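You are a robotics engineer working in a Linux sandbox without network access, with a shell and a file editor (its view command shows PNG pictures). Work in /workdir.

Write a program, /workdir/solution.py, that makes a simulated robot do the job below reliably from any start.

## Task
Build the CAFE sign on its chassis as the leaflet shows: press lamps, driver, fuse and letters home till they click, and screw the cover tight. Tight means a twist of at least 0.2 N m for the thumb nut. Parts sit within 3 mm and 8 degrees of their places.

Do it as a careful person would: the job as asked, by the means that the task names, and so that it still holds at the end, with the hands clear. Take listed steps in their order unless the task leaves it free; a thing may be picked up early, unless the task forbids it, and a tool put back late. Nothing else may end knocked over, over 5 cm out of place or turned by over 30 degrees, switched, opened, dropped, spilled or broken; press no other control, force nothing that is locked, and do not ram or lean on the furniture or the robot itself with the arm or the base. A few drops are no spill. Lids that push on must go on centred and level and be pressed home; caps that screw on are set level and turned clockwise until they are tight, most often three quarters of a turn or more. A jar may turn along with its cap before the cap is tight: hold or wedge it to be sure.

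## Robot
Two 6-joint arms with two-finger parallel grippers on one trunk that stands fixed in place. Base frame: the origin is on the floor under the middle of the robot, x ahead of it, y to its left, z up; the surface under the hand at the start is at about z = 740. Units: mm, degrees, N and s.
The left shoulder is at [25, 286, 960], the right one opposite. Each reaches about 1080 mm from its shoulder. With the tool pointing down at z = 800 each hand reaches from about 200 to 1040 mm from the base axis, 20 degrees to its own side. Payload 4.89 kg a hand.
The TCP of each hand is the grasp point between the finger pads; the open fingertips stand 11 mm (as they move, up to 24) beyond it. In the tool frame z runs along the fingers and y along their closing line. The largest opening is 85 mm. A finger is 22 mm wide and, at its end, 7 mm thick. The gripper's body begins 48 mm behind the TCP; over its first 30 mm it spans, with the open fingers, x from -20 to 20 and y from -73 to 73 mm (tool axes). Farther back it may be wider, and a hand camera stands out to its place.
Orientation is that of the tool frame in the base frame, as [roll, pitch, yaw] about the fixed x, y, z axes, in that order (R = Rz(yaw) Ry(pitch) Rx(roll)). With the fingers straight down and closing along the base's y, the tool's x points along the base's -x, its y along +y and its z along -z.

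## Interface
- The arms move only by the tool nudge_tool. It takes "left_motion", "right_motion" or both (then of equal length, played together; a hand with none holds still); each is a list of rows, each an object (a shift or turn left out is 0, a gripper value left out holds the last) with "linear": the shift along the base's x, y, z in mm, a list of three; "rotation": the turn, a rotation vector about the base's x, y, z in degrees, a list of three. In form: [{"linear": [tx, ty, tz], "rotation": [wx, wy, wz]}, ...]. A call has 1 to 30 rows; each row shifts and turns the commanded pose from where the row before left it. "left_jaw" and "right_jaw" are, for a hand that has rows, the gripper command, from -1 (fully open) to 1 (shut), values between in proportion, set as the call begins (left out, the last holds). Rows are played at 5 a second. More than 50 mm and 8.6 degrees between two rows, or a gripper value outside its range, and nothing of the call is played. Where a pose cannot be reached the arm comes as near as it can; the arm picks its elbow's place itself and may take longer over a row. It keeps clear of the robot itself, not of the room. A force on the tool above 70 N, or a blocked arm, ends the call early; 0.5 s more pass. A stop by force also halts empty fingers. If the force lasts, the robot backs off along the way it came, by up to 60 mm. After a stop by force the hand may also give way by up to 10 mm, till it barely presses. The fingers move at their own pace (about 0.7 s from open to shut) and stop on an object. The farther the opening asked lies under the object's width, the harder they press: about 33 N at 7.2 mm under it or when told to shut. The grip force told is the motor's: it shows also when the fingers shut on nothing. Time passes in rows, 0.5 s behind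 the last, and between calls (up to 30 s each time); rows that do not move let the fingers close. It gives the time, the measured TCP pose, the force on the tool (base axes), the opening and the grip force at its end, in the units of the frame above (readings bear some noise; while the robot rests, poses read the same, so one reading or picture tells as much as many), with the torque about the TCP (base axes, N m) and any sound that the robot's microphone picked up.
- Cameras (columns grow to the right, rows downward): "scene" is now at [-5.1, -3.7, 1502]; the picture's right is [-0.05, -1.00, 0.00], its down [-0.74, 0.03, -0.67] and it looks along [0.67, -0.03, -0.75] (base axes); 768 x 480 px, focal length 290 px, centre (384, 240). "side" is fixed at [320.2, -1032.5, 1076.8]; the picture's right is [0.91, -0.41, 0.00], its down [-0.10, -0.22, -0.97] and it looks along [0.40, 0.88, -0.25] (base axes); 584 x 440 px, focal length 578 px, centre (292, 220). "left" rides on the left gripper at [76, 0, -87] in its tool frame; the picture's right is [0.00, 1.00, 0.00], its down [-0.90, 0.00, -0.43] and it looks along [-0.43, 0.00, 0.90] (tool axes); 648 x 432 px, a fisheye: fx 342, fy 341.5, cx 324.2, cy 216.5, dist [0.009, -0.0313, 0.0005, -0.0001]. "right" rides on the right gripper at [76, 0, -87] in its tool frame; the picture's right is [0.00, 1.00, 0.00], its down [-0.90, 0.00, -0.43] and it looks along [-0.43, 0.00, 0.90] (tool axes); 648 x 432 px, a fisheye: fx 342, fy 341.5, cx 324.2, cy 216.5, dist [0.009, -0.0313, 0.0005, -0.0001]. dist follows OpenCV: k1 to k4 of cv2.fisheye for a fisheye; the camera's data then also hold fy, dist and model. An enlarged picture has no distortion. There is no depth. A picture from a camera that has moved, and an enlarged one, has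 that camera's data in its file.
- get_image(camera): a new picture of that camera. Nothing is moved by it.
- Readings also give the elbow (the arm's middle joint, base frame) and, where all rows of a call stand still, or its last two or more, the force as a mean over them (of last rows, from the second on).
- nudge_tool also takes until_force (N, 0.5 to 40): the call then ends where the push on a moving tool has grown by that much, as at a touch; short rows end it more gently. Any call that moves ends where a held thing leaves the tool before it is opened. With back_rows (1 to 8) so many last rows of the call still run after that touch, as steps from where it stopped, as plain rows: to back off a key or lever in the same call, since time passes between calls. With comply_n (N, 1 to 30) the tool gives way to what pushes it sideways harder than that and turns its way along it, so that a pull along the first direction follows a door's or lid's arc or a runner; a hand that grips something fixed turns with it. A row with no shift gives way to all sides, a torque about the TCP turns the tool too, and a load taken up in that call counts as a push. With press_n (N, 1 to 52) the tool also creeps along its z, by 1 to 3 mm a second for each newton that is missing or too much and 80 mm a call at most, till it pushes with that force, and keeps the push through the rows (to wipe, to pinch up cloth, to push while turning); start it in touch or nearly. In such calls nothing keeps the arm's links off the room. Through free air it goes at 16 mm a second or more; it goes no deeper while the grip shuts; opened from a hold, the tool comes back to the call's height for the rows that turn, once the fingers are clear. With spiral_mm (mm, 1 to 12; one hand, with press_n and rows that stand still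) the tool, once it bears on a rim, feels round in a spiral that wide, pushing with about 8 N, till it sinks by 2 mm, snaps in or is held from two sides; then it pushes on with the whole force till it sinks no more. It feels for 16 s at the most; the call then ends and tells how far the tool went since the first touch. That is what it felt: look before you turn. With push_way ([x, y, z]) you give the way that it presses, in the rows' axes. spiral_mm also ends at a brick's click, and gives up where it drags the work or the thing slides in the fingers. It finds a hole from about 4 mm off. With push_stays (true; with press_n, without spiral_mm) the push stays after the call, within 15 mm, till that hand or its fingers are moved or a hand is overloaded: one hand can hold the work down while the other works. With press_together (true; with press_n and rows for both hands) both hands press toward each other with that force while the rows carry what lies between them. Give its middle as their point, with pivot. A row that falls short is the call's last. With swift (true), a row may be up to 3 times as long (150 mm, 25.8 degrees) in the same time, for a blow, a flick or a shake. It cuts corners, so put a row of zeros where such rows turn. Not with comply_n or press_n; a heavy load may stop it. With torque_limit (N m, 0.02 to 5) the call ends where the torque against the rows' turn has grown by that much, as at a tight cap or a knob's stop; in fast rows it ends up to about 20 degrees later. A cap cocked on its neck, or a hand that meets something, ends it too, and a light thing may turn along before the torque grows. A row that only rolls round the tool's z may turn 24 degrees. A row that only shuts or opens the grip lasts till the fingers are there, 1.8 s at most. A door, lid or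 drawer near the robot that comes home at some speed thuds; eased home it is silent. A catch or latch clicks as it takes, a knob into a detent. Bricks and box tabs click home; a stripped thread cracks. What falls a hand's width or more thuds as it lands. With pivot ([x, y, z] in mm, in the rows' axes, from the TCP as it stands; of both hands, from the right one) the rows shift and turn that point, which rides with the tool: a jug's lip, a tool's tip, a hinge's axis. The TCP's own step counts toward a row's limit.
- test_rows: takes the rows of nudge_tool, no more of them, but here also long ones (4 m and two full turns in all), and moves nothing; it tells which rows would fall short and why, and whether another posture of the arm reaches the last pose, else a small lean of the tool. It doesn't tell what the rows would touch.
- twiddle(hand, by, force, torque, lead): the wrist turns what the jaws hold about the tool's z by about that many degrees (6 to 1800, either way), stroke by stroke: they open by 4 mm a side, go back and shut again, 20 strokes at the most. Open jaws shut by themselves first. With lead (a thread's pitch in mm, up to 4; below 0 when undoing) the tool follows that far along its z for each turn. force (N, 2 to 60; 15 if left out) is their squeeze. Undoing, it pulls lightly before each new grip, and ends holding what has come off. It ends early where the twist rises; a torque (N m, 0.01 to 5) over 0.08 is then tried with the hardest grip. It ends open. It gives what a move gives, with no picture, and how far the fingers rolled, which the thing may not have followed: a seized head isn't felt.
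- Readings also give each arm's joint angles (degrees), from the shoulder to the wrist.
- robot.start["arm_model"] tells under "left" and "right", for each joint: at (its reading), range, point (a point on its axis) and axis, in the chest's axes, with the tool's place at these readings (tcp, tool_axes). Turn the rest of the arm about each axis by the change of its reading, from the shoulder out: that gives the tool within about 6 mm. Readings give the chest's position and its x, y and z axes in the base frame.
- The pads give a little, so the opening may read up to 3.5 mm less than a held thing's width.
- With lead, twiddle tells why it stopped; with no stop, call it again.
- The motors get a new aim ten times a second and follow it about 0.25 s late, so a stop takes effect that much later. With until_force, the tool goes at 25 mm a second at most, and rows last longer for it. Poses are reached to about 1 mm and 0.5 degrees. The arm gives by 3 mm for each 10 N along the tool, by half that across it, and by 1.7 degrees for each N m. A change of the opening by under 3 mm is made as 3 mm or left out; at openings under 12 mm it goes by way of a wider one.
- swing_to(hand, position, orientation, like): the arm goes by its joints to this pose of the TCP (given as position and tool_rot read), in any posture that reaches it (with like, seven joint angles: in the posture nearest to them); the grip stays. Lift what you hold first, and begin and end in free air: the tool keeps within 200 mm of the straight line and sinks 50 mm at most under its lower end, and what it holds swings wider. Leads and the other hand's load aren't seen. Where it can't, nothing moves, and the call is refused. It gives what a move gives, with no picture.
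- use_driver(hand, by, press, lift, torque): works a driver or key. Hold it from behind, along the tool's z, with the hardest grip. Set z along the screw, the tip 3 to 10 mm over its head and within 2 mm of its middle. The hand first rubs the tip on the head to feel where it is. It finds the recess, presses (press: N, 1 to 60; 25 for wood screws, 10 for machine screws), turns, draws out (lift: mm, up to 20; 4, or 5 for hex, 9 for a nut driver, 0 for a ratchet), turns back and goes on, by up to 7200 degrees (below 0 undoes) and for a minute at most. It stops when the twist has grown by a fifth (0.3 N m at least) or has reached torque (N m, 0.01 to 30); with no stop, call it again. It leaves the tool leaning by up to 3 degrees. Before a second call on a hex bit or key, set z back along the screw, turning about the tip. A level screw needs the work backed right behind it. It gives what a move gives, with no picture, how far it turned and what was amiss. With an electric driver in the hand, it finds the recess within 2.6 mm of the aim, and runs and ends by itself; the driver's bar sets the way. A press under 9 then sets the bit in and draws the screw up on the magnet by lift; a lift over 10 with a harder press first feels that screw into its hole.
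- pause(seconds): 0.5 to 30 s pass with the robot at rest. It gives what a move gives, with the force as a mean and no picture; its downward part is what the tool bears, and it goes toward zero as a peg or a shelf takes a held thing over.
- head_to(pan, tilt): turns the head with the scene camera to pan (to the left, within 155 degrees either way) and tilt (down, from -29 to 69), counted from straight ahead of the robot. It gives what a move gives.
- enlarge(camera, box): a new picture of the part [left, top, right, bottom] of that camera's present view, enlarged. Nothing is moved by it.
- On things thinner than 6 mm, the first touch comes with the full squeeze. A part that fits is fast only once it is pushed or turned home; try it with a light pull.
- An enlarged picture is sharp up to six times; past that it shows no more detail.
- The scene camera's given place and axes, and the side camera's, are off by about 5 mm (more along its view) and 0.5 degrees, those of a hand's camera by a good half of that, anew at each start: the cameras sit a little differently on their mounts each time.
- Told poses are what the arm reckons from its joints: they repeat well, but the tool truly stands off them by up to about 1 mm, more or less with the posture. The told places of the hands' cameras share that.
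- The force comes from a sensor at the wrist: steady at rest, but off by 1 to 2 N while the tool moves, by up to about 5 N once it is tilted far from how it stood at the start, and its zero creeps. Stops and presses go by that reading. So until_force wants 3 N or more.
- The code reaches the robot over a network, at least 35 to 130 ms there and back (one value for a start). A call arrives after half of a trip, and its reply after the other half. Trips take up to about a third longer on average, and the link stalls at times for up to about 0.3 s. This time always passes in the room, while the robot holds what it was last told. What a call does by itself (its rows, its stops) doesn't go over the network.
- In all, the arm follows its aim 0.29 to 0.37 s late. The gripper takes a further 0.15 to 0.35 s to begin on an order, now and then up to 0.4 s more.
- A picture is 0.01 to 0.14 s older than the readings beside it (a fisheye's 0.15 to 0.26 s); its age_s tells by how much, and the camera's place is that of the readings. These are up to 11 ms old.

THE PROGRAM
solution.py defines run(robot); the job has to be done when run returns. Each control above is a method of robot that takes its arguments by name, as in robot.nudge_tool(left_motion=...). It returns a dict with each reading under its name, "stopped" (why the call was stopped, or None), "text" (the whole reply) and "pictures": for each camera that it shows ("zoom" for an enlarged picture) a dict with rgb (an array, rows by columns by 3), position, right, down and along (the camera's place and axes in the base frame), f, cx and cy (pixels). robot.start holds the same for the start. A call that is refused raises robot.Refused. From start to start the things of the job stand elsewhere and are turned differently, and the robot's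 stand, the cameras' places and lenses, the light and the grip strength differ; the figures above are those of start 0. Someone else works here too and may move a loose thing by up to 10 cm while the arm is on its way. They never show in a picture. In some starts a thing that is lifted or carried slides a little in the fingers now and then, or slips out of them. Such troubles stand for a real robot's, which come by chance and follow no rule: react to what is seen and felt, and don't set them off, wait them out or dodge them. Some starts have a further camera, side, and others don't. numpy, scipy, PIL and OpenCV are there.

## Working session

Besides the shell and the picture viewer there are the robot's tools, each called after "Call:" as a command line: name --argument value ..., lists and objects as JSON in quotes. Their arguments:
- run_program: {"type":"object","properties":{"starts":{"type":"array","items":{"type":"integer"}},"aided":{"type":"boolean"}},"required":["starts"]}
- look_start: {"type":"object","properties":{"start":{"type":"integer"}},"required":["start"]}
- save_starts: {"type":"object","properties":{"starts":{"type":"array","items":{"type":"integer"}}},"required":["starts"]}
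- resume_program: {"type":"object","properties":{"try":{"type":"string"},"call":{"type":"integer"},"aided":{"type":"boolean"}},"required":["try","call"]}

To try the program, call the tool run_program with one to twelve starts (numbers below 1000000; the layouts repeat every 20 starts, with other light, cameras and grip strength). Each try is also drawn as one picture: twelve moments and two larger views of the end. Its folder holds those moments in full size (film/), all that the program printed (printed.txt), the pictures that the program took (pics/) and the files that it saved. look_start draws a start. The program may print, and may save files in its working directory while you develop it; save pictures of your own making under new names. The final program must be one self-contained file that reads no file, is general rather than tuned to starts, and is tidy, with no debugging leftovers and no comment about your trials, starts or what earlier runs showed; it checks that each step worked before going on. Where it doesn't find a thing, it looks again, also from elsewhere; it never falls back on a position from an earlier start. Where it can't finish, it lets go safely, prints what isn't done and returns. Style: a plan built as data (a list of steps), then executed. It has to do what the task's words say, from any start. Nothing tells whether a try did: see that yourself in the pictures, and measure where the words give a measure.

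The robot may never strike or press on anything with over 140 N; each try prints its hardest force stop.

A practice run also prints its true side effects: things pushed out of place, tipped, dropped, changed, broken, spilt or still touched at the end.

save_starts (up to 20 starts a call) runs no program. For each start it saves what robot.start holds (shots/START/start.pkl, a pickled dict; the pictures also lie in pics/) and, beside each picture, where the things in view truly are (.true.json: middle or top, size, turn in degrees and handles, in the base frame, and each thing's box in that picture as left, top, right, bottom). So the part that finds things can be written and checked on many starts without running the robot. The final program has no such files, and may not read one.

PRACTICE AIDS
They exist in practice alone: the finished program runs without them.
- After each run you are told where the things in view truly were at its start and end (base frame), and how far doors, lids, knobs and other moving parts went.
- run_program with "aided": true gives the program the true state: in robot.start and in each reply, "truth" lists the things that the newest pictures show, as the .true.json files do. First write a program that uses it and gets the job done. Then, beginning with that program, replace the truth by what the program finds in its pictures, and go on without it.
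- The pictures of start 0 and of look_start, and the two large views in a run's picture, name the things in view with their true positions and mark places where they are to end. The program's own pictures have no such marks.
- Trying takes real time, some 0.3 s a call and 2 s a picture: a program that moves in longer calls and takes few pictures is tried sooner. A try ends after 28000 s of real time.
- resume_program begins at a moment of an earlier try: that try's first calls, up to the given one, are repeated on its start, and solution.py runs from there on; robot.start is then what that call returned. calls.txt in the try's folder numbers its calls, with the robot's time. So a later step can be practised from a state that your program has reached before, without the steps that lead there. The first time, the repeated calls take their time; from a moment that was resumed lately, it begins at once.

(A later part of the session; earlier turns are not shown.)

```bash
cd /workdir && cat src/10_geometry.py src/20_models.py
```

```text
"""Builds the CAFE sign: lamps, driver, fuse, collars, letters, cover, thumb nuts.

The head camera surveys the table, the hand cameras measure each part and the
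chassis just before they meet, and touch and sound confirm that a part is home.
Units are mm, degrees, N and s; poses are 4 x 4 matrices in the base frame.
"""
from dataclasses import dataclass, replace
from functools import cache, cached_property
from itertools import product

import cv2
import numpy as np
from scipy import fft, ndimage, stats
from scipy.spatial.transform import Rotation

TABLE = 740.0


class Trouble(Exception):
    """A step did not work out; it may be tried again."""


# ---------------------------------------------------------------- geometry

def frame(x=0.0, y=0.0, z=0.0, yaw=0.0, pitch=0.0, roll=0.0):
    pose = np.eye(4)
    pose[:3, :3] = Rotation.from_euler("xyz", [roll, pitch, yaw], degrees=True).as_matrix()
    pose[:3, 3] = x, y, z
    return pose


def shifted(pose, x=0.0, y=0.0, z=0.0):
    """The pose moved along the base's axes."""
    moved = pose.copy()
    moved[:3, 3] += x, y, z
    return moved


def apply(pose, points):
    return np.asarray(points, float) @ pose[:3, :3].T + pose[:3, 3]


def inverse(pose):
    return np.linalg.inv(pose)


def yaw_of(pose):
    """The turn about the vertical, read from the y axis so that pitch does not matter."""
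    return np.degrees(np.arctan2(-pose[0, 1], pose[1, 1]))


def wrap(angle, period=360.0):
    return (angle + period / 2) % period - period / 2


def level(pose):
    """The pose set upright on the table."""
    return frame(pose[0, 3], pose[1, 3], TABLE, yaw_of(pose))


def apart(a, b):
    """The distance of two poses, seen from above."""
    return float(np.hypot(*(a[:2, 3] - b[:2, 3])))


class Solid:
    """An upright convex prism of one colour, with edges rounded by `bevel`."""

    def __init__(self, outline, z0, z1, colour=None, bevel=0.0, traced=True):
        self.outline = np.array(outline, float)
        self.z0, self.z1, self.colour, self.bevel, self.traced = z0, z1, colour, bevel, traced
        sides = np.roll(self.outline, -1, 0) - self.outline
        self.normals = np.c_[sides[:, 1], -sides[:, 0]] / np.hypot(*sides.T)[:, None]
        self.planes = np.vstack([np.c_[self.normals, np.zeros(len(sides))], [[0, 0, 1], [0, 0, -1]]])
        self.limits = np.r_[np.sum(self.normals * self.outline, 1), z1, -z0]
        self.corners = np.vstack([np.c_[self.outline, np.full(len(sides), z)] for z in (z0, z1)])

    def placed(self, pose):
        """A copy that is shifted, and turned about the vertical."""
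        outline = self.outline @ pose[:2, :2].T + pose[:2, 3]
        return Solid(outline, self.z0 + pose[2, 3], self.z1 + pose[2, 3], self.colour, self.bevel, self.traced)

    def distance(self, points):
        """How far the points are outside, at least."""
        return np.max(points @ self.planes.T - self.limits, axis=-1)

    def entry(self, points, rays, grow, start):
        """Where the lines from the points, from `start` on, are first inside; infinite for those that miss."""
        room = self.limits + grow - points @ self.planes.T
        pace = rays @ self.planes.T
        at = room / np.where(np.abs(pace) < 1e-9, 1e-9, pace)
        enter = np.maximum(np.max(np.where(pace < -1e-9, at, -np.inf), axis=1), start)
        leave = np.min(np.where(pace < -1e-9, np.inf, at), axis=1)
        return np.where(enter < leave, enter, np.inf)

    def edges(self):
        """Both ends of each edge that is not just a facet's."""
        caps = self.corners.reshape(2, -1, 3)
        around = np.stack([caps, np.roll(caps, -1, axis=1)], axis=2).reshape(-1, 2, 3)
        return np.vstack([around, caps.swapaxes(0, 1)]) if len(self.outline) == 4 else around

    def silhouette(self, eye, spacing):
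        """Points on the sharp core's outline as seen from `eye`, with their edges' directions."""
        before = np.roll(self.normals, 1, 0)
        mitre = (self.normals + before) / (1 + np.sum(self.normals * before, 1))[:, None]
        core = self.outline - self.bevel * mitre
        low, high = self.z0 + self.bevel, self.z1 - self.bevel
        facing = np.sum((eye[:2] - core) * self.normals, 1) > 0
        edges = []
        for i, (a, b) in enumerate(zip(core, np.roll(core, -1, 0))):
            z = low if facing[i] else high
            edges.append(([*a, z], [*b, z]))
            if facing[i] != facing[i - 1] and high - low > spacing:
                edges.append(([*a, low], [*a, high]) if facing[i - 1] else ([*a, high], [*a, low]))
        points, directions = [], []
        for a, b in np.array(edges):
            length = np.linalg.norm(b - a)
            count = max(1, int(length / spacing))
            points.append(a + (np.arange(count)[:, None] + 0.5) / count * (b - a))
            directions.append(np.tile((b - a) / length, (count, 1)))
        return np.vstack(points), np.vstack(directions)


def box(x, y, length, width, z0, z1, colour=None, **more):
    corners = np.array([[1, 1], [-1, 1], [-1, -1], [1, -1]]) * [length / 2, width / 2]
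    return Solid(corners + [x, y], z0, z1, colour, **more)


def disc(x, y, radius, z0, z1, colour=None, sides=24, **more):
    """A regular prism; `radius` is measured to its flats."""
    angles = (np.arange(sides) + 0.5) * 2 * np.pi / sides
    ring = np.c_[np.cos(angles), np.sin(angles)] * radius / np.cos(np.pi / sides)
    return Solid(ring + [x, y], z0, z1, colour, **more)


def stroke(points, width, z0, z1, colour):
    """A round-ended line through the points, as one solid for each stretch."""
    solids = []
    for a, b in zip(np.array(points[:-1], float), np.array(points[1:], float)):
        angles = np.arctan2(*(b - a)[::-1]) + np.linspace(-np.pi / 2, np.pi / 2, 6)
        cap = np.c_[np.cos(angles), np.sin(angles)] * width / 2
        solids.append(Solid(np.vstack([b + cap, a - cap]), z0, z1, colour, traced=False))
    return solids


# ---------------------------------------------------------------- the kit
# A part's frame lies at the middle of its foot. The chassis's x runs the way
# the sign reads, its y from the cover to the letters, and its z = 0 is the table.

DECK = 22.0
BAYS = (-108.0, -36.0, 36.0, 108.0)
BAY_Y, SERVICE_Y = 31.0, -41.3
STUDS = (-52.0, 52.0)
DRIVER_X, FUSE_X = -16.0, 29.0


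def chassis_solids():
    """Of the body and the pads only the tops are traced: their sides are often too thin to tell top from foot."""
    solids = [box(0, 0, 309.4, 137.4, DECK - 0.3, DECK - 0.3, "white"), box(0, 0, 310, 138, 0, DECK, "grey", traced=False),
              disc(FUSE_X, SERVICE_Y, 10.25, DECK, DECK + 8.5, "black")]
    for side in (-1, 1):
        solids.append(box(DRIVER_X + side * 27.35, SERVICE_Y, 0.7, 28, DECK, DECK, "black"))
        solids.append(box(DRIVER_X, SERVICE_Y + side * 14.4, 54, 0.7, DECK, DECK, "black"))
        solids.append(disc(side * STUDS[1], SERVICE_Y, 2.5, DECK, 64, "grey", sides=8, traced=False))
    for x in BAYS:
        solids.append(box(x, BAY_Y, 47.3, 47.3, DECK, DECK + 4, "white", traced=False))
        solids.append(box(x, BAY_Y, 47.3, 47.3, DECK + 4, DECK + 4, "white"))
        for side in (-1, 1):
            solids.append(box(x + side * 20.3, BAY_Y, 3, 8, DECK, 44, "white", traced=False))
    return solids


def letter_solids(colour, strokes):
    solids = [box(0, 0, 47.4, 47.4, 0, 6, colour, traced=False), box(0, 0, 54, 54, 6, 18, colour, bevel=0.8)]
    return solids + [piece for line in strokes for piece in stroke(line, 10.3, 18, 20, "white")]


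def collar_solids():
    return [wall for side in (-25.5, 25.5) for wall in (box(side, 0, 3, 54, 0, 28, "black", bevel=0.3),
                                                        box(0, side, 54, 3, 0, 28, "black", bevel=0.3))]


def cover_solids():
    vents = [box(x, 0, 3, 26, 28, 28, "black") for x in range(-24, 25, 8)]
    holes = [disc(x, 0, 2.7, 28, 28, "black", sides=12) for x in STUDS]
    return [box(0, 0, 134, 44, 0, 28, "slate")] + vents + holes


@dataclass(eq=False)
class Kind:
    """A sort of part: its looks, how it is gripped and how it goes in."""
    name: str
    count: int
    solids: list
    period: int          # it fits the same after this turn; 0 if it is round
    grips: dict          # turn of the tool against the part -> width between the fingers
    grip_height: float   # of the fingertips over the part's foot
    lead: float          # height over its seat down to which it touches nothing
    rim: float           # height over its seat at which a badly aimed part comes to rest
    push: float          # the force that brings it in
    clicks: bool = False
    two_sided: bool = False    # it is the same upside down

    @cached_property
    def height(self):
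        return max(solid.z1 for solid in self.solids)

    @cached_property
    def paints(self):
        return {solid.colour for solid in self.solids} - {None}

    @cached_property
    def radius(self):
        return max(np.hypot(*solid.outline.T).max() for solid in self.solids)

    @cached_property
    def corners(self):
        return np.vstack([solid.corners for solid in self.solids])

    @cached_property
    def size(self):
        return np.ptp(self.corners, axis=0)

    @cached_property
    def middle(self):
        return np.array([0, 0, self.height / 2])

    @cached_property
    def bulk(self):
        """One solid that takes in the whole part."""
        points = np.vstack([solid.outline for solid in self.solids]).astype(np.float32)
        return Solid(cv2.convexHull(points)[:, 0], 0, self.height)


def square_grips(width, length=None):
    return {0: width, 180: width} | ({90: length, 270: length} if length else {})


def round_grips(width, step):
    return {turn: width for turn in range(0, 360, step)}


def letter(name, colour, strokes):
    return Kind(name, 1, letter_solids(colour, strokes), 360, square_grips(54, 54), 8.5, 11, 6, 28, clicks=True)


C_ARC = [(3.5 + 15 * np.cos(a), 15 * np.sin(a)) for a in np.radians(np.linspace(52, 308, 9))]
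LETTERS = (
    letter("letter C", "red", [C_ARC]),
    letter("letter A", "yellow", [[(-15, -15), (0, 15), (15, -15)], [(-9, -6), (9, -6)]]),
    letter("letter F", "green", [[(-10.5, -15), (-10.5, 15), (10.5, 15)], [(-10.5, 0), (5, 0)]]),
    letter("letter E", "blue", [[(11, -15), (-11, -15), (-11, 15), (11, 15)], [(-11, 0), (5, 0)]]),
)
CHASSIS = Kind("chassis", 1, chassis_solids(), 360, {}, 0, 0, 0, 0)
COVER = Kind("cover", 1, cover_solids(), 180, square_grips(44), 14, 47, 14, 10)
COLLAR = Kind("collar", 4, collar_solids(), 90, square_grips(54, 54), 13, 27, 4, 9, two_sided=True)
DRIVER = Kind("driver", 1, [box(0, 0, 52, 25.9, 0, 18.4, "black", bevel=0.8),
                            box(5.4, 0, 34.2, 20.1, 18.8, 18.8, "white"),
                            box(-20.8, 0, 10.6, 26, 9, 18.9, "orange", bevel=0.8)],
              360, square_grips(26, 52), 4, 13, 7, 20, clicks=True)
LAMP = Kind("lamp", 4, [box(0, 0, 27.4, 23.4, 0, 9.3, "green", bevel=0.8),
                        box(0, 0, 28, 24, 9.3, 13.3, "white", bevel=0.8),
                        disc(0, 0, 6.9, 13.3, 14.2, "lemon"), disc(0, 0, 2, 14.2, 16, "lemon", sides=4, traced=False)],
            180, square_grips(24, 28), 3.5, 13, 7.5, 22, clicks=True)
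NUT = Kind("nut", 2, [disc(0, 0, 2.7, -0.1, -0.1, "black", sides=12, traced=False),
                      disc(0, 0, 7, 0, 4, "brass", traced=False),
                      disc(0, 0, 12.55, 4, 14, "brass", sides=12),
                      disc(0, 0, 2.7, 14, 14, "black", sides=12)],
           30, round_grips(25, 30), 4, 19, 14, 8)
FUSE = Kind("fuse", 1, [disc(0, 0, 7, 0, 6, traced=False), disc(0, 0, 7, 6, 23, "red", bevel=0.8)],
            0, round_grips(14, 30), 11, 14, 8, 18, clicks=True)
HOLDER = Kind("fuse holder", 1, [disc(0, 0, 10.5, 0, 8, "black")], 0,
              {turn: 21 for turn in (0, 30, 150, 180, 210, 330)}, 2.5, 0, 0, 0)
PARTS = (COVER, *LETTERS, COLLAR, DRIVER, LAMP, NUT, FUSE)


@dataclass(eq=False)
class Thing:
    kind: Kind
    pose: np.ndarray
    score: float = 1.0

    @property
    def body(self):
        return [(solid, self.pose) for solid in self.kind.solids]

    @property
    def middle(self):
        return apply(self.pose, self.kind.middle)

    @property
    def stands(self):
        """Whether it stands upright on the table."""
        up = abs(self.pose[2, 2]) if self.kind.two_sided else self.pose[2, 2]
        return up > 0.98 and self.middle[2] < TABLE + self.kind.height / 2 + 4


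def fingertip(opening):
    """How far the fingertips stand beyond the TCP; the fingers swing on links as they shut."""
    return np.sqrt(57.5 ** 2 - (opening / 2 - 5.7) ** 2) - 33.5


@cache
def hand_solids(opening):
    """The hand in the tool's frame: wrist, camera and its counterweight, then body, fingers and knuckles."""
    tip, half = fingertip(opening), opening / 2
    solids = [box(0, 0, 78, 78, -300, -78), box(76, 0, 64, 34, -130, -76), box(-45, 0, 24, 40, -128, -82),
              box(0, 0, 40, 146, -95, -48)]
    for side in (-1, 1):
        solids += [box(0, side * (half + 3.75), 22, 7.5, tip - 38, tip),
                   box(0, side * (half + 7), 22, 14, tip - 38, tip - 7),
                   box(0, side * (half + 16), 30, 32, -50, tip - 35)]
    return solids


@cache
def hand_points(opening):
    """Points all over the hand's surface."""
    clouds = []
    for solid in hand_solids(opening):
        low, high = solid.corners.min(axis=0), solid.corners.max(axis=0)
        spacing = 6 if high[2] - low[2] < 100 else 20
        axes = [np.linspace(a, b, int((b - a) / spacing) + 2) for a, b in zip(low, high)]
        points = np.stack(np.meshgrid(*axes), axis=-1).reshape(-1, 3)
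        clouds.append(points[solid.distance(points) > -0.01])
    return np.vstack(clouds)
```

```bash
cd /workdir && cat src/30_vision.py src/35_search.py
```

```text
# ---------------------------------------------------------------- vision

# Blends of red, green and blue in which a paint stands out from what lies around it.
KEYS = {
    "white": (0.2, 0.3, 0.5), "grey": (-0.7, 0, 1), "black": (-0.33, -0.33, -0.33), "slate": (-1, 0, 0.3),
    "red": (1, -1, 0), "yellow": (0.5, 0.5, -1), "green": (-1, 0.7, 0), "blue": (-1, 0, 1),
    "orange": (1, 0, -1), "lemon": (0.5, 0.5, -1), "brass": (0.3, 0.7, -1),
}


class View:
    """An enlarged picture with its pinhole camera; `mount` corrects the camera's told pose."""

    def __init__(self, picture, mount=np.eye(4)):
        self.rgb = np.asarray(picture["rgb"], np.float32)
        self.focal, self.centre = picture["f"], np.array([picture["cx"], picture["cy"]]) - 0.5
        self.told = np.eye(4)
        axes = np.array([picture["right"], picture["down"], picture["along"]]).T
        self.told[:3, :3] = Rotation.from_matrix(axes).as_matrix()
        self.told[:3, 3] = picture["position"]
        self.pose = self.told @ mount

    @property
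    def eye(self):
        return self.pose[:3, 3]

    def project(self, points, pose=None):
        local = apply(inverse(self.pose if pose is None else pose), points)
        return self.centre + self.focal * local[..., :2] / np.maximum(local[..., 2:], 1.0)

    def inside(self, pixels, margin=1.0):
        return np.all((pixels > margin) & (pixels < np.array(self.rgb.shape[1::-1]) - 1 - margin), axis=-1)

    def sample(self, pixels):
        pixels = np.asarray(pixels, np.float32)
        return cv2.remap(self.rgb, pixels, None, cv2.INTER_LINEAR, borderMode=cv2.BORDER_REPLICATE)

    def covered(self, body):
        """The pixels behind the body's (solid, pose) pairs."""
        mask = np.zeros(self.rgb.shape[:2], np.uint8)
        for solid, pose in body:
            fill(mask, self.project(apply(pose, solid.corners)))
        return cv2.dilate(mask, np.ones((7, 7), np.uint8))


def fill(image, points, value=1):
    """Paints the convex hull of the points."""
    hull = cv2.convexHull(np.round(np.clip(points, -5000, 5000) * 16).astype(np.int32))
    cv2.fillConvexPoly(image, hull, value, shift=4)


def hidden(points, eye, body, grow, start):
    """Which points have one of the body's (solid, pose) pairs between them and the eye."""
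    rays = (eye - points) / np.linalg.norm(eye - points, axis=1)[:, None]
    blocked = np.zeros(len(points), bool)
    for solid, pose in body:
        back = inverse(pose)
        blocked |= solid.entry(apply(back, points), rays @ back[:3, :3].T, grow, start) < np.inf
    return blocked


@dataclass
class Edges:
    """Points of a model's outline, and the lines of a picture on which they were found."""
    view: View
    points: np.ndarray
    normals: np.ndarray
    offsets: np.ndarray
    scale: np.ndarray    # mm for each pixel
    sought: int

    def errors(self, pose, camera=None):
        pixels = self.view.project(apply(pose, self.points), camera)
        return (np.sum(pixels * self.normals, 1) - self.offsets) * self.scale

    def agreement(self, pose):
        """The share of the outline that lies on an edge."""
        return np.sum(np.abs(self.errors(pose)) < np.maximum(0.4, self.scale)) / self.sought


class Outline:
    """The part of a model's outline that a picture shows, in the model's frame."""

    def __init__(self, view, solids, pose, screens, spacing):
        self.view = view
        eye = apply(inverse(pose), view.eye)
        traced = [solid for solid in solids if solid.traced]
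        pieces = [solid.silhouette(eye, spacing) for solid in traced]
        owners = np.repeat(np.array(traced), [len(points) for points, _ in pieces])
        points, directions = (np.vstack(column) for column in zip(*pieces))
        outward = np.cross(directions, eye - points)
        outward /= np.linalg.norm(outward, axis=1)[:, None]
        points += outward * np.array([[solid.bevel] for solid in owners])
        placed = apply(pose, points)
        clear = view.inside(view.project(placed), 6) & ~hidden(placed, view.eye, screens, 1.5, 3.0)
        beyond, colours = points + 0.8 * outward + [0, 0, 0.05], np.array([solid.colour for solid in owners])
        tall = np.array([solid.z1 > solid.z0 for solid in owners])
        rays = (eye - beyond) / np.linalg.norm(eye - beyond, axis=1)[:, None]
        for solid in solids:
            if solid.z1 > solid.z0:
                rows = np.nonzero(clear & (owners != solid))[0]
                start = np.where(tall[rows] & (colours[rows] == solid.colour), -40.0, 2.0)
                clear[rows] = solid.entry(beyond[rows], rays[rows], 0.0, start) == np.inf
        if clear.sum() < 12:
            raise Trouble("too little of the thing is in view")
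        self.points, self.directions = points[clear], directions[clear]
        self.keys = np.array([KEYS[colour] for colour in colours[clear]])

    def trace(self, pose, reach):
        """Finds the picture's edge within `reach` mm of each point."""
        view, points = self.view, apply(pose, self.points)
        pixels = view.project(points)
        along = view.project(apply(pose, self.points + 0.1 * self.directions)) - pixels
        along /= np.linalg.norm(along, axis=1)[:, None] + 1e-9
        normals = np.c_[-along[:, 1], along[:, 0]]
        scale = apply(inverse(view.pose), points)[:, 2] / view.focal
        span = np.clip(reach / scale, 2.5, 60)
        steps = np.arange(-np.ceil(span.max()) - 3, np.ceil(span.max()) + 3.1, 0.5)
        lines = pixels[:, None] + steps[None, :, None] * normals[:, None]
        colours = sum(view.sample(lines + aside * along[:, None]) for aside in (-2, -1, 0, 1, 2)) / 5
        drop = -2 * ndimage.gaussian_filter1d(np.einsum("nsc,nc->ns", colours, self.keys), 1.6, axis=1, order=1)
        peaks = (drop > np.roll(drop, 1, 1)) & (drop >= np.roll(drop, -1, 1)) & (np.abs(steps) <= span[:, None])
        best = np.argmax(np.where(peaks, drop * np.exp(-(steps / span[:, None]) ** 2), 0), axis=1)
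        rows, best = np.arange(len(points)), best.clip(1, len(steps) - 2)
        left, top, right = (drop[rows, best + i] for i in (-1, 0, 1))
        found = peaks[rows, best] & (top > 2.5)
        place = steps[best] + 0.25 * (right - left) / np.maximum(2 * top - left - right, 1e-6)
        offsets = np.sum(pixels * normals, 1) + place
        return Edges(view, self.points[found], normals[found], offsets[found], scale[found], len(points))


def solve(errors, doubts, tolerance):
    """The changes, of about the given sizes, that best explain edges good to `tolerance` mm."""
    doubts = np.array(doubts, float)
    change = np.zeros(len(doubts))
    for _ in range(4):
        now = errors(change * doubts)
        slopes = np.array([errors((change + 0.01 * unit) * doubts) - now for unit in np.eye(len(doubts))]).T / 0.01
        weights = 1 / (1 + (now / tolerance) ** 2) / (4 * tolerance) ** 2
        change -= np.linalg.solve(slopes.T * weights @ slopes + np.eye(len(doubts)), slopes.T @ (weights * now) + change)
    return change * doubts


def refine(view, solids, guess, doubts, reaches, screens=(), spacing=1.5):
    """Fits a pose to the picture's edges. Gives it with the share of the outline that agrees."""
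    pose = guess
    for index, reach in enumerate(reaches):
        if index % 2 == 0:
            outline = Outline(view, solids, pose, screens, spacing)
        edges = outline.trace(pose, reach)
        pose = guess @ frame(*solve(lambda c: edges.errors(guess @ frame(*c)), doubts, reach / 5))
    return pose, edges.agreement(pose)


def calibrate(views, screens, solids, guess, doubts):
    """Fits a thing's place and turn on the table together with the mount of the camera that took the views.

    `doubts` has three entries for the thing and six for the mount."""
    pose = guess
    for reach in (12, 6, 3, 1.5, 0.8, 0.8):
        found = [Outline(view, solids, pose, screen, 2.5).trace(pose, reach) for view, screen in zip(views, screens)]

        def errors(change):
            moved, camera = guess @ frame(change[0], change[1], 0, change[2]), frame(*change[3:])
            return np.concatenate([edges.errors(moved, edges.view.told @ camera) for edges in found])

        best = solve(errors, doubts, max(reach / 5, 0.3))
        pose, mount = guess @ frame(best[0], best[1], 0, best[2]), frame(*best[3:])
        for view in views:
            view.pose = view.told @ mount
    return pose, mount, np.mean([edges.agreement(pose) for edges in found])


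# ---------------------------------------------------------------- finding things

LEAFLET_LEAN = 22.0
TABLE_COLOUR = np.array([160, 110, 78])
# Each paint from glare to shade, in a picture that is balanced to TABLE_COLOUR.
PAINTS = {
    "table": [(217, 153, 110), (91, 59, 39)],
    "white": [(320, 302, 293), (201, 188, 182), (160, 145, 135)],
    "grey": [(208, 197, 197), (132, 121, 121), (90, 77, 73)],
    "black": [(94, 88, 88), (55, 49, 48), (35, 25, 20), (14, 8, 4)],
    "slate": [(151, 151, 160), (85, 87, 97), (56, 49, 50)],
    "red": [(237, 126, 122), (217, 55, 48), (139, 33, 24), (89, 37, 25)],
    "yellow": [(279, 227, 108), (256, 187, 36), (168, 113, 15), (131, 87, 22)],
    "green": [(118, 171, 131), (53, 138, 80), (38, 70, 47), (40, 42, 25)],
    "blue": [(118, 146, 211), (54, 95, 177), (44, 59, 114), (53, 50, 67)],
    "orange": [(275, 168, 107), (243, 129, 59), (184, 86, 35)],
    "lemon": [(273, 254, 176), (245, 207, 83)],
    "brass": [(290, 245, 120), (175, 132, 52), (122, 68, 17)],
}
CODES = {paint: code for code, paint in enumerate([None, *PAINTS], 1)}


def tone(colours):
    """Brightness and two hues, in steps of about one noticeable difference."""
    red, green, blue = np.moveaxis(np.log(np.asarray(colours, np.float32) + 10), -1, 0)
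    return np.stack([(red + green + blue) / 0.6, (red - green) / 0.09, (blue - green) / 0.09], axis=-1)


def resemblance(tones, paint):
    stops = tone(PAINTS[paint])
    nearest = np.inf
    for a, b in zip(stops, stops[1:]):
        share = np.clip((tones - a) @ (b - a) / np.sum((b - a) ** 2), 0, 1)
        nearest = np.minimum(nearest, np.sum((tones - a - share[..., None] * (b - a)) ** 2, axis=-1))
    return 1 / (1 + (nearest / 2.5) ** 2)


def balanced(view, ground, covered):
    """The picture in the colours of PAINTS; most of the `ground` points have to be bare table."""
    pixels = view.project(ground)
    columns, rows = pixels[view.inside(pixels)].astype(int).T
    colours = view.rgb[rows, columns][covered[rows, columns] == 0]
    if len(colours) < 15:
        raise Trouble("the table is not in view")
    tones = tone(colours[::1 + len(colours) // 400])
    alike = np.linalg.norm(tones[:, None] - tones, axis=-1) < 1.2
    typical = colours[::1 + len(colours) // 400][alike[np.argmax(alike.sum(1))]]
    gain = TABLE_COLOUR / np.maximum(np.median(typical, axis=0), 1)
    return np.minimum(cv2.GaussianBlur(view.rgb, (0, 0), 0.7) * gain, 255 * gain.min()).astype(np.float32)


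class Map:
    """Pictures from one place, laid flat on the table, with each cell's likeness to each paint."""

    def __init__(self, views, low, high, step, ground, screens=()):
        self.views, self.low, self.step, self.screens = views, np.array(low, float), step, screens
        xs, ys = np.meshgrid(np.arange(low[0], high[0], step), np.arange(low[1], high[1], step))
        self.grid = np.dstack([xs, ys, np.full(xs.shape, TABLE)])
        colours = np.zeros(self.grid.shape, np.float32)
        self.open = np.zeros(xs.shape, bool)
        for view in views:
            pixels, covered = view.project(self.grid).astype(np.float32), view.covered(screens)
            seen = view.inside(pixels) & (cv2.remap(covered, pixels, None, cv2.INTER_NEAREST) == 0)
            colours[seen] = cv2.remap(balanced(view, ground, covered), pixels, None, cv2.INTER_LINEAR)[seen]
            self.open |= seen
        self.tones = tone(colours)
        self.known = {}

    def like(self, paint):
        """Each cell's likeness to the paint; cells that are hidden or explained tell nothing."""
        if paint not in self.known:
            self.known[paint] = resemblance(self.tones, paint)
        return np.where(self.open, self.known[paint], 0.3 if paint == "table" else 0.1).astype(np.float32)

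    def cells(self, points):
        """Where the points appear on the map."""
        eye = self.views[0].eye
        flat = eye[:2] + (points[..., :2] - eye[:2]) * (eye[2] - TABLE) / (eye[2] - points[..., 2:])
        return (flat - self.low) / self.step

    def shows(self, thing, share=0.85):
        """Whether that share of the thing would be seen, if it were there."""
        corners = np.vstack([apply(pose, solid.corners) for solid, pose in thing.body])
        columns, rows = self.cells(corners).T
        return ndimage.map_coordinates(self.open.astype(np.uint8), [rows, columns], order=0).mean() > share

    def widened(self, mask, margin):
        size = 2 * round(margin / self.step) + 1
        return cv2.dilate(mask.astype(np.uint8), np.ones((size, size), np.uint8)) > 0

    def painted(self, body):
        """The code of the paint that the body shows in each cell; 0 where it is not."""
        labels = np.zeros(self.open.shape, np.uint8)
        for solid, pose in sorted(body, key=lambda pair: pair[1][2, 3] + pair[0].z1):
            fill(labels, self.cells(apply(pose, solid.corners)), CODES[solid.colour])
        return labels

    def explain(self, body):
        """Takes the body out of the search."""
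        self.open &= ~self.widened(self.painted(body), 3.0)

    def surprise(self, paints, body):
        """For each paint, how much better it suits each cell than the table or the body does."""
        labels = self.painted(body)
        known = np.max([self.like("table")] + [self.like(paint) * self.widened(labels == CODES[paint], 2.0)
                                               for paint in PAINTS if CODES[paint] in labels], axis=0)
        known = np.maximum(known, self.like("grey") * (labels == CODES["white"]))
        return np.dstack([((self.like(paint) if paint else 0.5) - known) * self.open for paint in paints])

    def contrast(self):
        """How clear an edge is in each cell, for each of eight directions in which it may run."""
        down, right = np.gradient(self.tones, self.step, axis=(0, 1))
        slopes = np.dstack([np.abs(down * np.cos(a) - right * np.sin(a)).max(axis=2) for a in np.arange(8) * np.pi / 8])
        across = np.maximum(slopes - np.roll(slopes, 4, axis=2), 0)
        return across / (across + 0.6) * ~self.widened(~self.open, 2.0)[..., None]

    def hunches(self, kind, count):
        """The places where the kind's larger patches of paint come together best."""
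        paints = {solid.colour for solid in kind.solids if np.ptp(solid.outline, axis=0).max() > 8}
        blur = 0.45 * kind.radius / self.step / 2
        blend = np.prod([cv2.GaussianBlur(self.like(p)[::2, ::2], (0, 0), blur) + 0.03 for p in paints - {None}], axis=0)
        rows, columns = np.nonzero(blend == ndimage.maximum_filter(blend, int(2 * blur) + 3))
        best = np.argsort(-blend[rows, columns])[:count]
        eye, seen = self.views[0].eye, self.grid[2 * rows[best], 2 * columns[best], :2]
        return seen + (eye[:2] - seen) * 0.6 * min(kind.height, 28) / (eye[2] - TABLE)

    def template(self, kind, pose, corner, size):
        """How much each paint counts in each cell of a square, if the kind stands at the pose."""
        labels = np.zeros((size, size), np.uint8)
        for solid in kind.solids:
            fill(labels, self.cells(apply(pose, solid.corners)) - corner, CODES[solid.colour])
        labels[(labels == 0) & self.widened(labels, 4.0)] = CODES["table"]
        areas = {paint: labels == CODES[paint] for paint in kind.paints | {"table"}}
        roots = {paint: np.sqrt(area.sum() + 1) for paint, area in areas.items()}
        return {paint: area * np.float32(1 / roots[paint] / sum(roots.values())) for paint, area in areas.items()}

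    def match(self, kind, place, reach):
        """The likeliest pose of the kind within `reach` of the place."""
        lean = np.hypot(*(place - self.views[0].eye[:2])) / (self.views[0].eye[2] - TABLE - kind.height)
        half = int((1.15 * kind.radius + lean * kind.height / 2 + 8) / self.step)
        slack = int(reach / self.step)
        corner = np.round(self.cells(np.r_[place, TABLE + kind.height / 2])) - half
        shape = (fft.next_fast_len(2 * (half + slack) + 1, real=True),) * 2
        move = np.array([[1, 0, slack - corner[0]], [0, 1, slack - corner[1]]], np.float32)
        spectra = {paint: fft.rfft2(cv2.warpAffine(self.like(paint), move, shape, borderValue=0.1))
                   for paint in kind.paints | {"table"}}
        best = Thing(kind, frame(*place, TABLE), 0.0)
        for yaw in np.arange(0, max(kind.period, 1), np.clip(400 / kind.radius, 4, 10)):
            template = self.template(kind, frame(*place, TABLE, yaw), corner, 2 * half + 1)
            overlap = sum(spectra[paint] * fft.rfft2(weights, shape).conj() for paint, weights in template.items())
            _, score, _, cell = cv2.minMaxLoc(fft.irfft2(overlap, shape)[:2 * slack + 1, :2 * slack + 1])
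            if score > best.score:
                best = Thing(kind, frame(*(place + (np.array(cell) - slack) * self.step), TABLE, yaw), score)
        return best

    def sharpen(self, thing):
        """Fits a matched thing to the edges in the picture that shows it best."""
        view = max(self.views, key=lambda v: -np.abs(v.project(thing.pose[:3, 3]) / v.rgb.shape[1::-1] - 0.5).max())
        doubts = [4, 4, 1e-3, 6 if thing.kind.period else 1e-3]
        try:
            thing.pose, _ = refine(view, thing.kind.solids, thing.pose, doubts, (4, 2.5, 1.5), self.screens)
        except Trouble:
            pass
        return thing

    def find(self, kind, count, expected=()):
        """Up to `count` things of the kind, the likeliest first."""
        places = [*self.hunches(kind, count + 3), *(thing.pose[:2, 3] for thing in expected if self.shows(thing, 0.3))]
        matches = [self.match(kind, place, 8 + 0.5 * kind.radius) for place in places]
        found = []
        for thing in sorted(matches, key=lambda match: -match.score):
            if len(found) < count and thing.score > 0.52 and all(apart(thing.pose, t.pose) > kind.radius for t in found):
                found.append(self.sharpen(thing))
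                self.explain(thing.body)
        return found

    def patch(self, cells, width, share):
        """The hull of the patches that have this share of the largest one's area, without what is narrower than `width`."""
        size = int(width / self.step) | 1
        cells = cv2.morphologyEx(cells.astype(np.uint8), cv2.MORPH_OPEN, np.ones((size, size), np.uint8))
        outlines, _ = cv2.findContours(cells, cv2.RETR_EXTERNAL, cv2.CHAIN_APPROX_SIMPLE)
        hull = np.zeros(self.open.shape, np.uint8)
        if outlines:
            least = share * max(map(cv2.contourArea, outlines))
            fill(hull, np.vstack([outline[:, 0] for outline in outlines if cv2.contourArea(outline) >= least]))
        return hull > 0

    def depth(self, cells):
        """How far each cell lies inside the patch; below 0 if it is outside."""
        return (ndimage.distance_transform_edt(cells) - ndimage.distance_transform_edt(~cells)) * self.step


class Room:
    """The table as the head sees it: its bare surface, the wall at its left end and the leaflet on it."""

    def __init__(self, survey):
        self.survey = survey
        lit = survey.tones[..., 0] > tone(0.6 * TABLE_COLOUR)[0]
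        table = survey.patch((survey.like("table") > 0.6) & lit, 40, 0.2)
        if not table.any():
            raise Trouble("the table is not in view")
        self.inland = survey.depth(table)
        self.wall = np.percentile(np.max(np.where(table, survey.grid[..., 1], -np.inf), axis=0), 60)
        self.ground = survey.grid[(self.inland > 30) & (survey.like("table") > 0.6)][::37]
        self.leaflet = []
        survey.open &= self.inland > -30

    def inland_at(self, points):
        """How far the points are from the table's edges and the leaflet."""
        columns, rows = np.moveaxis((points[..., :2] - self.survey.low) / self.survey.step, -1, 0)
        return ndimage.map_coordinates(self.inland, [rows, columns], order=0, cval=-99)

    def find_leaflet(self):
        """Takes the largest white patch for the leaflet, which leans back from its lower edge."""
        survey = self.survey
        sheet = survey.patch(ndimage.binary_closing(survey.like("white") > 0.5, iterations=2), 6, 1.0)
        if sheet.sum() * survey.step ** 2 < 100 ** 2:
            return
        rows = np.nonzero(sheet.any(axis=1))[0]
        edge = survey.grid[rows, sheet[rows].argmax(axis=1), :2]
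        slope, x, *_ = stats.siegelslopes(edge[::3, 0], edge[::3, 1])
        foot = edge[np.abs(edge[:, 0] - x - slope * edge[:, 1]) < 6, 1]
        y = (foot.min() + foot.max()) / 2
        pose = frame(x + slope * y, y, TABLE, -np.degrees(np.arctan(slope)), LEAFLET_LEAN)
        self.leaflet = [(box(40, 0, 80, np.ptp(foot) + 10, -30, 330), pose)]
        sheet &= survey.grid[..., 0] > x + slope * survey.grid[..., 1]
        self.inland = np.minimum(self.inland, -survey.depth(sheet))
        survey.open &= self.inland > -30
```

```bash
cd /workdir && cat src/37_fallen.py src/40_arms.py
```

```text
# ---------------------------------------------------------------- parts that have fallen

QUARTER_TURNS = Rotation.create_group("O").as_matrix().round()


def spread(count):
    """Directions spread evenly over a sphere."""
    z, angle = np.linspace(-1, 1, count), np.arange(count) * np.pi * (3 - np.sqrt(5))
    return np.c_[np.sqrt(1 - z ** 2) * np.cos(angle), np.sqrt(1 - z ** 2) * np.sin(angle), z]


class Aspects:
    """What shows of a kind from each side: points on its faces and on its edges, counted from its middle."""
    SIDES = spread(500)

    def __init__(self, kind):
        self.kind, self.paints = kind, sorted({solid.colour for solid in kind.solids}, key=str)
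        self.scatter = stats.qmc.Halton(2, seed=0).random(700)
        self.points, self.codes, self.areas = (np.array(column) for column in zip(*map(self.faces, self.SIDES)))
        self.surface = self.points[::5].reshape(-1, 3)[::7]
        ends = np.vstack([solid.edges() for solid in kind.solids])
        runs = ends[:, 1] - ends[:, 0]
        lengths = np.cumsum(np.linalg.norm(runs, axis=1))
        owners = np.searchsorted(lengths, self.scatter[:, 0] * lengths[-1])
        points = ends[owners, 0] + self.scatter[:, 1:] * runs[owners]
        body = [(solid, np.eye(4)) for solid in kind.solids]
        shown = [np.resize(np.nonzero(~hidden(points, 1e4 * side, body, -0.1, 0.0))[0], 100) for side in self.SIDES]
        self.rims, self.runs = points[shown] - kind.middle, runs[owners][shown]

    def faces(self, side):
        """Points that show from that side, with their paints' numbers, and the area of the whole."""
        kind, across = self.kind, np.linalg.svd([side])[2][1:]
        extent = np.ptp(kind.bulk.corners @ across.T, axis=0)
        starts = (self.scatter - 0.5) * extent @ across
        depths = np.array([solid.entry(starts + kind.middle, -side[None], 0.01 * (1 + index), -np.inf)
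                           for index, solid in enumerate(kind.solids)])
        hits = np.nonzero(depths.min(axis=0) < np.inf)[0]
        some = np.resize(hits, 140)
        codes = [self.paints.index(kind.solids[index].colour) for index in depths[:, some].argmin(axis=0)]
        return starts[some] - depths[:, some].min(axis=0)[:, None] * side, codes, np.prod(extent) * len(hits) / len(starts)


aspects_of = cache(Aspects)


class Hunt:
    """Looks for a part in any pose, in maps from several places, beside the body that is known to be there."""

    def __init__(self, kind, maps, sign, things):
        self.kind, self.maps, self.sign, self.aspects = kind, maps, sign, aspects_of(kind)
        body = [pair for thing in (sign, *things) for pair in thing.body]
        self.clues = [np.dstack([seen.contrast(), seen.surprise(self.aspects.paints, body)]).astype(np.float32) for seen in maps]

    @staticmethod
    def read(image, cells, layers):
        columns, rows = np.moveaxis(np.rint(cells).astype(int), -1, 0)
        inside = (rows >= 0) & (rows < image.shape[0]) & (columns >= 0) & (columns < image.shape[1])
        return image[rows * inside, columns * inside, layers] * inside

    def hunches(self, count):
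        """The places in the air where all maps show some unexplained paint of the part."""
        step = self.kind.radius / 4
        first = self.maps[0]
        axes = [np.arange(low, high, step) for low, high in zip(first.low, first.grid[-1, -1])]
        places = np.stack(np.meshgrid(*axes, np.arange(TABLE + 7, TABLE + 75, 6)), axis=-1)
        votes = 0
        for seen, clues in zip(self.maps, self.clues):
            stain = cv2.GaussianBlur(clues[..., 8:].max(axis=2).clip(0, 1), (0, 0), 2 * step / seen.step)
            votes += np.sqrt(self.read(stain[..., None], seen.cells(places), 0))
        peaks = votes == ndimage.maximum_filter(votes, (7, 7, 23))
        return places[peaks][np.argsort(-votes[peaks])[:count]]

    def drop(self, turns, middles):
        """How far each pose has to sink to rest on the table or the deck; 0 if it may lie on something higher."""
        corners = (self.kind.corners - self.kind.middle) @ turns.swapaxes(1, 2) + middles[:, None]
        on_deck = np.all(np.abs(apply(inverse(self.sign.pose), corners)[..., :2]) < CHASSIS.size[:2] / 2 - 3, axis=-1)
        gaps = np.min(corners[..., 2] - TABLE - DECK * on_deck, axis=1)
        return np.where(gaps < np.where(on_deck.any(axis=1), 2, 8), gaps, 0)

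    def rate(self, turns, middles, blur):
        """For each pose, the share of the part's size that it explains, and how well its edges show."""
        aspects, paint, edge = self.aspects, 0, 0
        for seen, clues in zip(self.maps, self.clues):
            image = cv2.GaussianBlur(clues, (0, 0), blur / seen.step)
            sides = np.argmax(np.einsum("ni,nij->nj", seen.views[0].eye - middles, turns) @ aspects.SIDES.T, axis=1)
            points, rims, runs = (array[sides] @ turns.swapaxes(1, 2) for array in (aspects.points, aspects.rims, aspects.runs))
            paint += aspects.areas[sides] * self.read(image, seen.cells(points + middles[:, None]), 8 + aspects.codes[sides]).mean(axis=1)
            cells = seen.cells(rims + middles[:, None])
            along = seen.cells(rims + middles[:, None] + 0.01 * runs) - cells
            edge += self.read(image, cells, np.rint(np.arctan2(along[..., 1], along[..., 0]) * 8 / np.pi).astype(int) % 8).mean(axis=1)
        return paint / aspects.areas.mean() / len(self.maps), edge / len(self.maps)

    def best(self):
        """The likeliest pose, found by trying many and varying the better ones."""
        radius, random = self.kind.radius, np.random.default_rng(0)
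        middles = np.repeat(self.hunches(4), 1500, axis=0)
        turns = Rotation.random(len(middles), random).as_matrix()
        spins = Rotation.from_rotvec(np.outer(random.uniform(0, 2 * np.pi, len(turns) // 2), [0, 0, 1]))
        turns[::2] = spins.as_matrix() @ random.choice(QUARTER_TURNS, len(spins))
        for share, keep, tries in zip(np.geomspace(0.3, 0.03, 14), np.geomspace(200, 8, 14).astype(int), [1] + [30] * 13):
            turns, middles = np.repeat(turns, tries, axis=0), np.repeat(middles, tries, axis=0)
            doubt = share * random.random((len(turns), 1))
            turns = Rotation.from_rotvec(1.5 * doubt * random.normal(size=middles.shape)).as_matrix() @ turns
            middles = middles + radius * doubt * random.normal(size=middles.shape)
            middles[:, 2] -= self.drop(turns, middles)
            paint, edge = self.rate(turns, middles, 0.5 + share * radius / 4)
            lean = np.degrees(np.arccos(np.abs(turns[:, 2]).max(axis=1).clip(0, 1)))
            scores = paint + 1.5 * edge + 0.1 * np.exp(-lean / 8)
            winners = np.arange(0, len(scores), tries) + scores.reshape(-1, tries).argmax(axis=1)
            winners = winners[np.argsort(-scores[winners])[:keep]]
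            turns, middles = turns[winners], middles[winners]
        pose = frame(*middles[0] - turns[0] @ self.kind.middle)
        pose[:3, :3] = turns[0]
        self.parts = paint[winners[0]], edge[winners[0]]  #dbg
        return Thing(self.kind, pose, scores[winners[0]])


# ---------------------------------------------------------------- arms

DOWN = frame(yaw=180, roll=180)    # fingers down, camera toward the robot
UPPER_ARM, FOREARM, WRIST_AHEAD, WRIST_ASIDE, HAND_LENGTH = 425.0, 392.0, 100.0, 134.0, 242.0
GIVE = 0.3                         # mm that the arm yields to each newton along the tool
WIDE_BOX = [74, 0, 574, 432]
STILL = {"linear": [0.0, 0.0, 0.0]}


class Slipped(Trouble):
    """The part has left the fingers; `pose` is where the tool then stood."""

    def __init__(self, pose):
        super().__init__("the part slipped out of the fingers")
        self.pose = pose


@dataclass
class Posture:
    spare: float         # reach left over
    heading: float
    roll: float          # of the last joint; 0 has the camera toward the robot
    joints: np.ndarray   # places of the wrist's joints


@dataclass
class Load:
    """What a hand holds. `pose` is the part's, in the tool's frame."""
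    grip: "Grip"
    pose: np.ndarray

    @property
    def kind(self):
        return self.grip.kind


class Arm:
    """One arm with its gripper and camera."""

    def __init__(self, robot, side, readings):
        self.robot, self.side, self.readings = robot, side, readings
        self.sign = 1 if side == "left" else -1
        self.base = np.add(readings["chest position"], readings["arm_model"][side]["point"][0])
        self.rest = frame(380, self.sign * 380, 1150) @ DOWN
        self.lens = readings["pictures"][side]
        self.camera = inverse(self.pose) @ View(self.lens).told
        self.mount = np.eye(4)
        self.load = None
        self.clicked = False

    @property
    def pose(self):
        return frame(*self.readings[self.side + "_position"], *self.readings[self.side + "_tool_rot"][::-1])

    @property
    def opening(self):
        return self.readings[self.side + "_gripper_width"]

    @property
    def push(self):
        """The upward force on the tool."""
        return self.readings[self.side + "_ft_force"][2]

    @property
    def twist(self):
        """The torque on the tool about the vertical."""
        return self.readings[self.side + "_ft_torque"][2]

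    @property
    def body(self):
        return [(solid, self.pose) for solid in hand_solids(round(self.opening))]

    @property
    def fingers(self):
        """What of the hand its own camera can see."""
        return self.body[3:]

    @property
    def cargo(self):
        return Thing(self.load.kind, self.pose @ self.load.pose).body if self.load else []

    def over(self, goal):
        """How far the tool is above the goal."""
        return self.pose[2, 3] - goal[2, 3]

    def posture(self, pose):
        wrist = pose[:3, 3] - HAND_LENGTH * pose[:3, 2]
        x, y, _ = wrist - self.base
        heading = np.arctan2(y, x) + self.sign * np.arcsin(min(1.0, WRIST_ASIDE / np.hypot(x, y)))
        across = np.array([-np.sin(heading), np.cos(heading), 0])
        ahead = np.cross(pose[:3, 2], across)
        ahead /= np.linalg.norm(ahead)
        bend = wrist - WRIST_AHEAD * ahead + self.sign * WRIST_ASIDE * across
        roll = np.degrees(np.arctan2(-ahead @ pose[:3, 1], -ahead @ pose[:3, 0]))
        spare = UPPER_ARM + FOREARM - np.linalg.norm(bend - self.base)
        return Posture(spare, np.degrees(heading), roll, np.array([wrist, bend]))

    def unfold(self, pose):
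        """The pose as place, lean and spin, with the spin counted as the wrist has to turn."""
        lean = Rotation.align_vectors([-pose[:3, 2]], [[0, 0, 1]])[0]
        posture = self.posture(pose)
        near = posture.heading + posture.roll
        spin = near + wrap(yaw_of(lean.inv().as_matrix() @ pose[:3, :3]) - near)
        return np.r_[pose[:3, 3], lean.as_rotvec(degrees=True), spin]

    def path(self, start, goal, pace):
        """Poses on the straight way, at most `pace` mm and 8 degrees apart."""
        a, b = self.unfold(start), self.unfold(goal)
        turn = np.linalg.norm((b - a)[3:6]) + abs((b - a)[6])
        count = int(max(np.linalg.norm((b - a)[:3]) / pace, turn / 8)) + 1
        poses = []
        for state in np.linspace(a, b, count + 1):
            pose = frame(*state[:3], state[6]) @ DOWN
            pose[:3, :3] = Rotation.from_rotvec(state[3:6], degrees=True).as_matrix() @ pose[:3, :3]
            poses.append(pose)
        return poses

    def read(self, reply):
        self.readings.update(reply)
        self.clicked |= any(sound in str(reply.get("heard")) for sound in ("snap", "click"))

    def play(self, rows, opening=None, **options):
        """Plays the rows; tells whether they were stopped."""
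        if opening is not None:
            options[self.side + "_jaw"] = float(np.clip(1 - 2 * opening / 85, -1, 1))
        for first in range(0, len(rows), 30):
            reply = self.robot.nudge_tool(**{self.side + "_motion": rows[first:first + 30]}, **options)
            log_call(self, rows, options, reply)  #dbg
            self.read(reply)
            if self.load and (self.opening < min(self.load.kind.size) - 5 or "left the tool" in str(reply["stopped"])):
                self.load = None
                raise Slipped(self.pose)
            if reply["stopped"]:
                return True
        return False

    def follow(self, poses, **options):
        rows = [{"linear": (b - a)[:3, 3].tolist(),
                 "rotation": Rotation.from_matrix(b[:3, :3] @ a[:3, :3].T).as_rotvec(degrees=True).tolist()}
                for a, b in zip(poses, poses[1:])]
        return self.play(rows, **options)

    def step(self, goal, pace=45.0, **options):
        """One straight move from where the tool stands; tells whether it was stopped."""
        return self.follow(self.path(self.pose, goal, pace), **options)

    def move(self, goal, within=2.5, **options):
        """Goes to the goal through free air."""
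        for _ in range(4):
            if self.step(goal, **options):
                raise Trouble(f"the {self.side} arm was stopped: {self.readings['stopped']}")
            miss = inverse(goal) @ self.pose
            off, askew = np.linalg.norm(miss[:3, 3]), np.degrees(Rotation.from_matrix(miss[:3, :3]).magnitude())
            if off < within and askew < max(within, 0.6):
                return
        if off > 3:
            raise Trouble(f"the {self.side} arm does not reach its goal")

    def lower(self, goal, pace=5.0, force=5.0):
        """Goes down to the goal unless it touches something first; tells whether it did."""
        return self.step(goal, pace, until_force=force)

    def rise(self, height):
        """Goes straight up till the TCP is at that height, as far as the arm reaches."""
        goal = shifted(self.pose, z=height - self.pose[2, 3])
        while goal[2, 3] > self.pose[2, 3] + 1 and self.posture(goal).spare < 3:
            goal = shifted(goal, z=-5)
        if goal[2, 3] > self.pose[2, 3] + 1:
            self.move(goal, within=4.0, pace=30.0)

    def press(self, force, depth):
        """Pushes down with that force, following what gives way by up to `depth`."""
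        self.lower(shifted(self.pose, z=-depth - GIVE * force), pace=1.0, force=force)

    def relax(self, zero):
        """Takes the push off the tool without leaving what it presses on."""
        for _ in range(3):
            if self.push - zero > 2.5:
                self.play([{"linear": [0, 0, GIVE * (self.push - zero - 1)]}])

    def shut(self):
        self.play([STILL], opening=0)

    def let_go(self):
        self.load = None
        self.play([STILL], opening=self.opening + 8)

    def look(self, point=None, radius=None):
        """A picture of all that the hand's camera sees, or of a point's surroundings."""
        area = WIDE_BOX
        if radius:
            x, y, z = apply(inverse(self.pose @ self.camera), point)
            angle = np.arctan2(np.hypot(x, y), z) * np.array([x, y]) / (np.hypot(x, y) + 1e-9)
            half = np.clip(self.lens["f"] * radius / np.linalg.norm([x, y, z]), 54, 216)
            middle = np.clip([self.lens["cx"], self.lens["cy"]] + self.lens["f"] * angle, half, np.array([648, 432]) - half)
            area = [int(edge) for edge in (*(middle - half), *(middle + half))]
        return View(self.robot.enlarge(camera=self.side, box=area)["pictures"]["zoom"], self.mount)
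```

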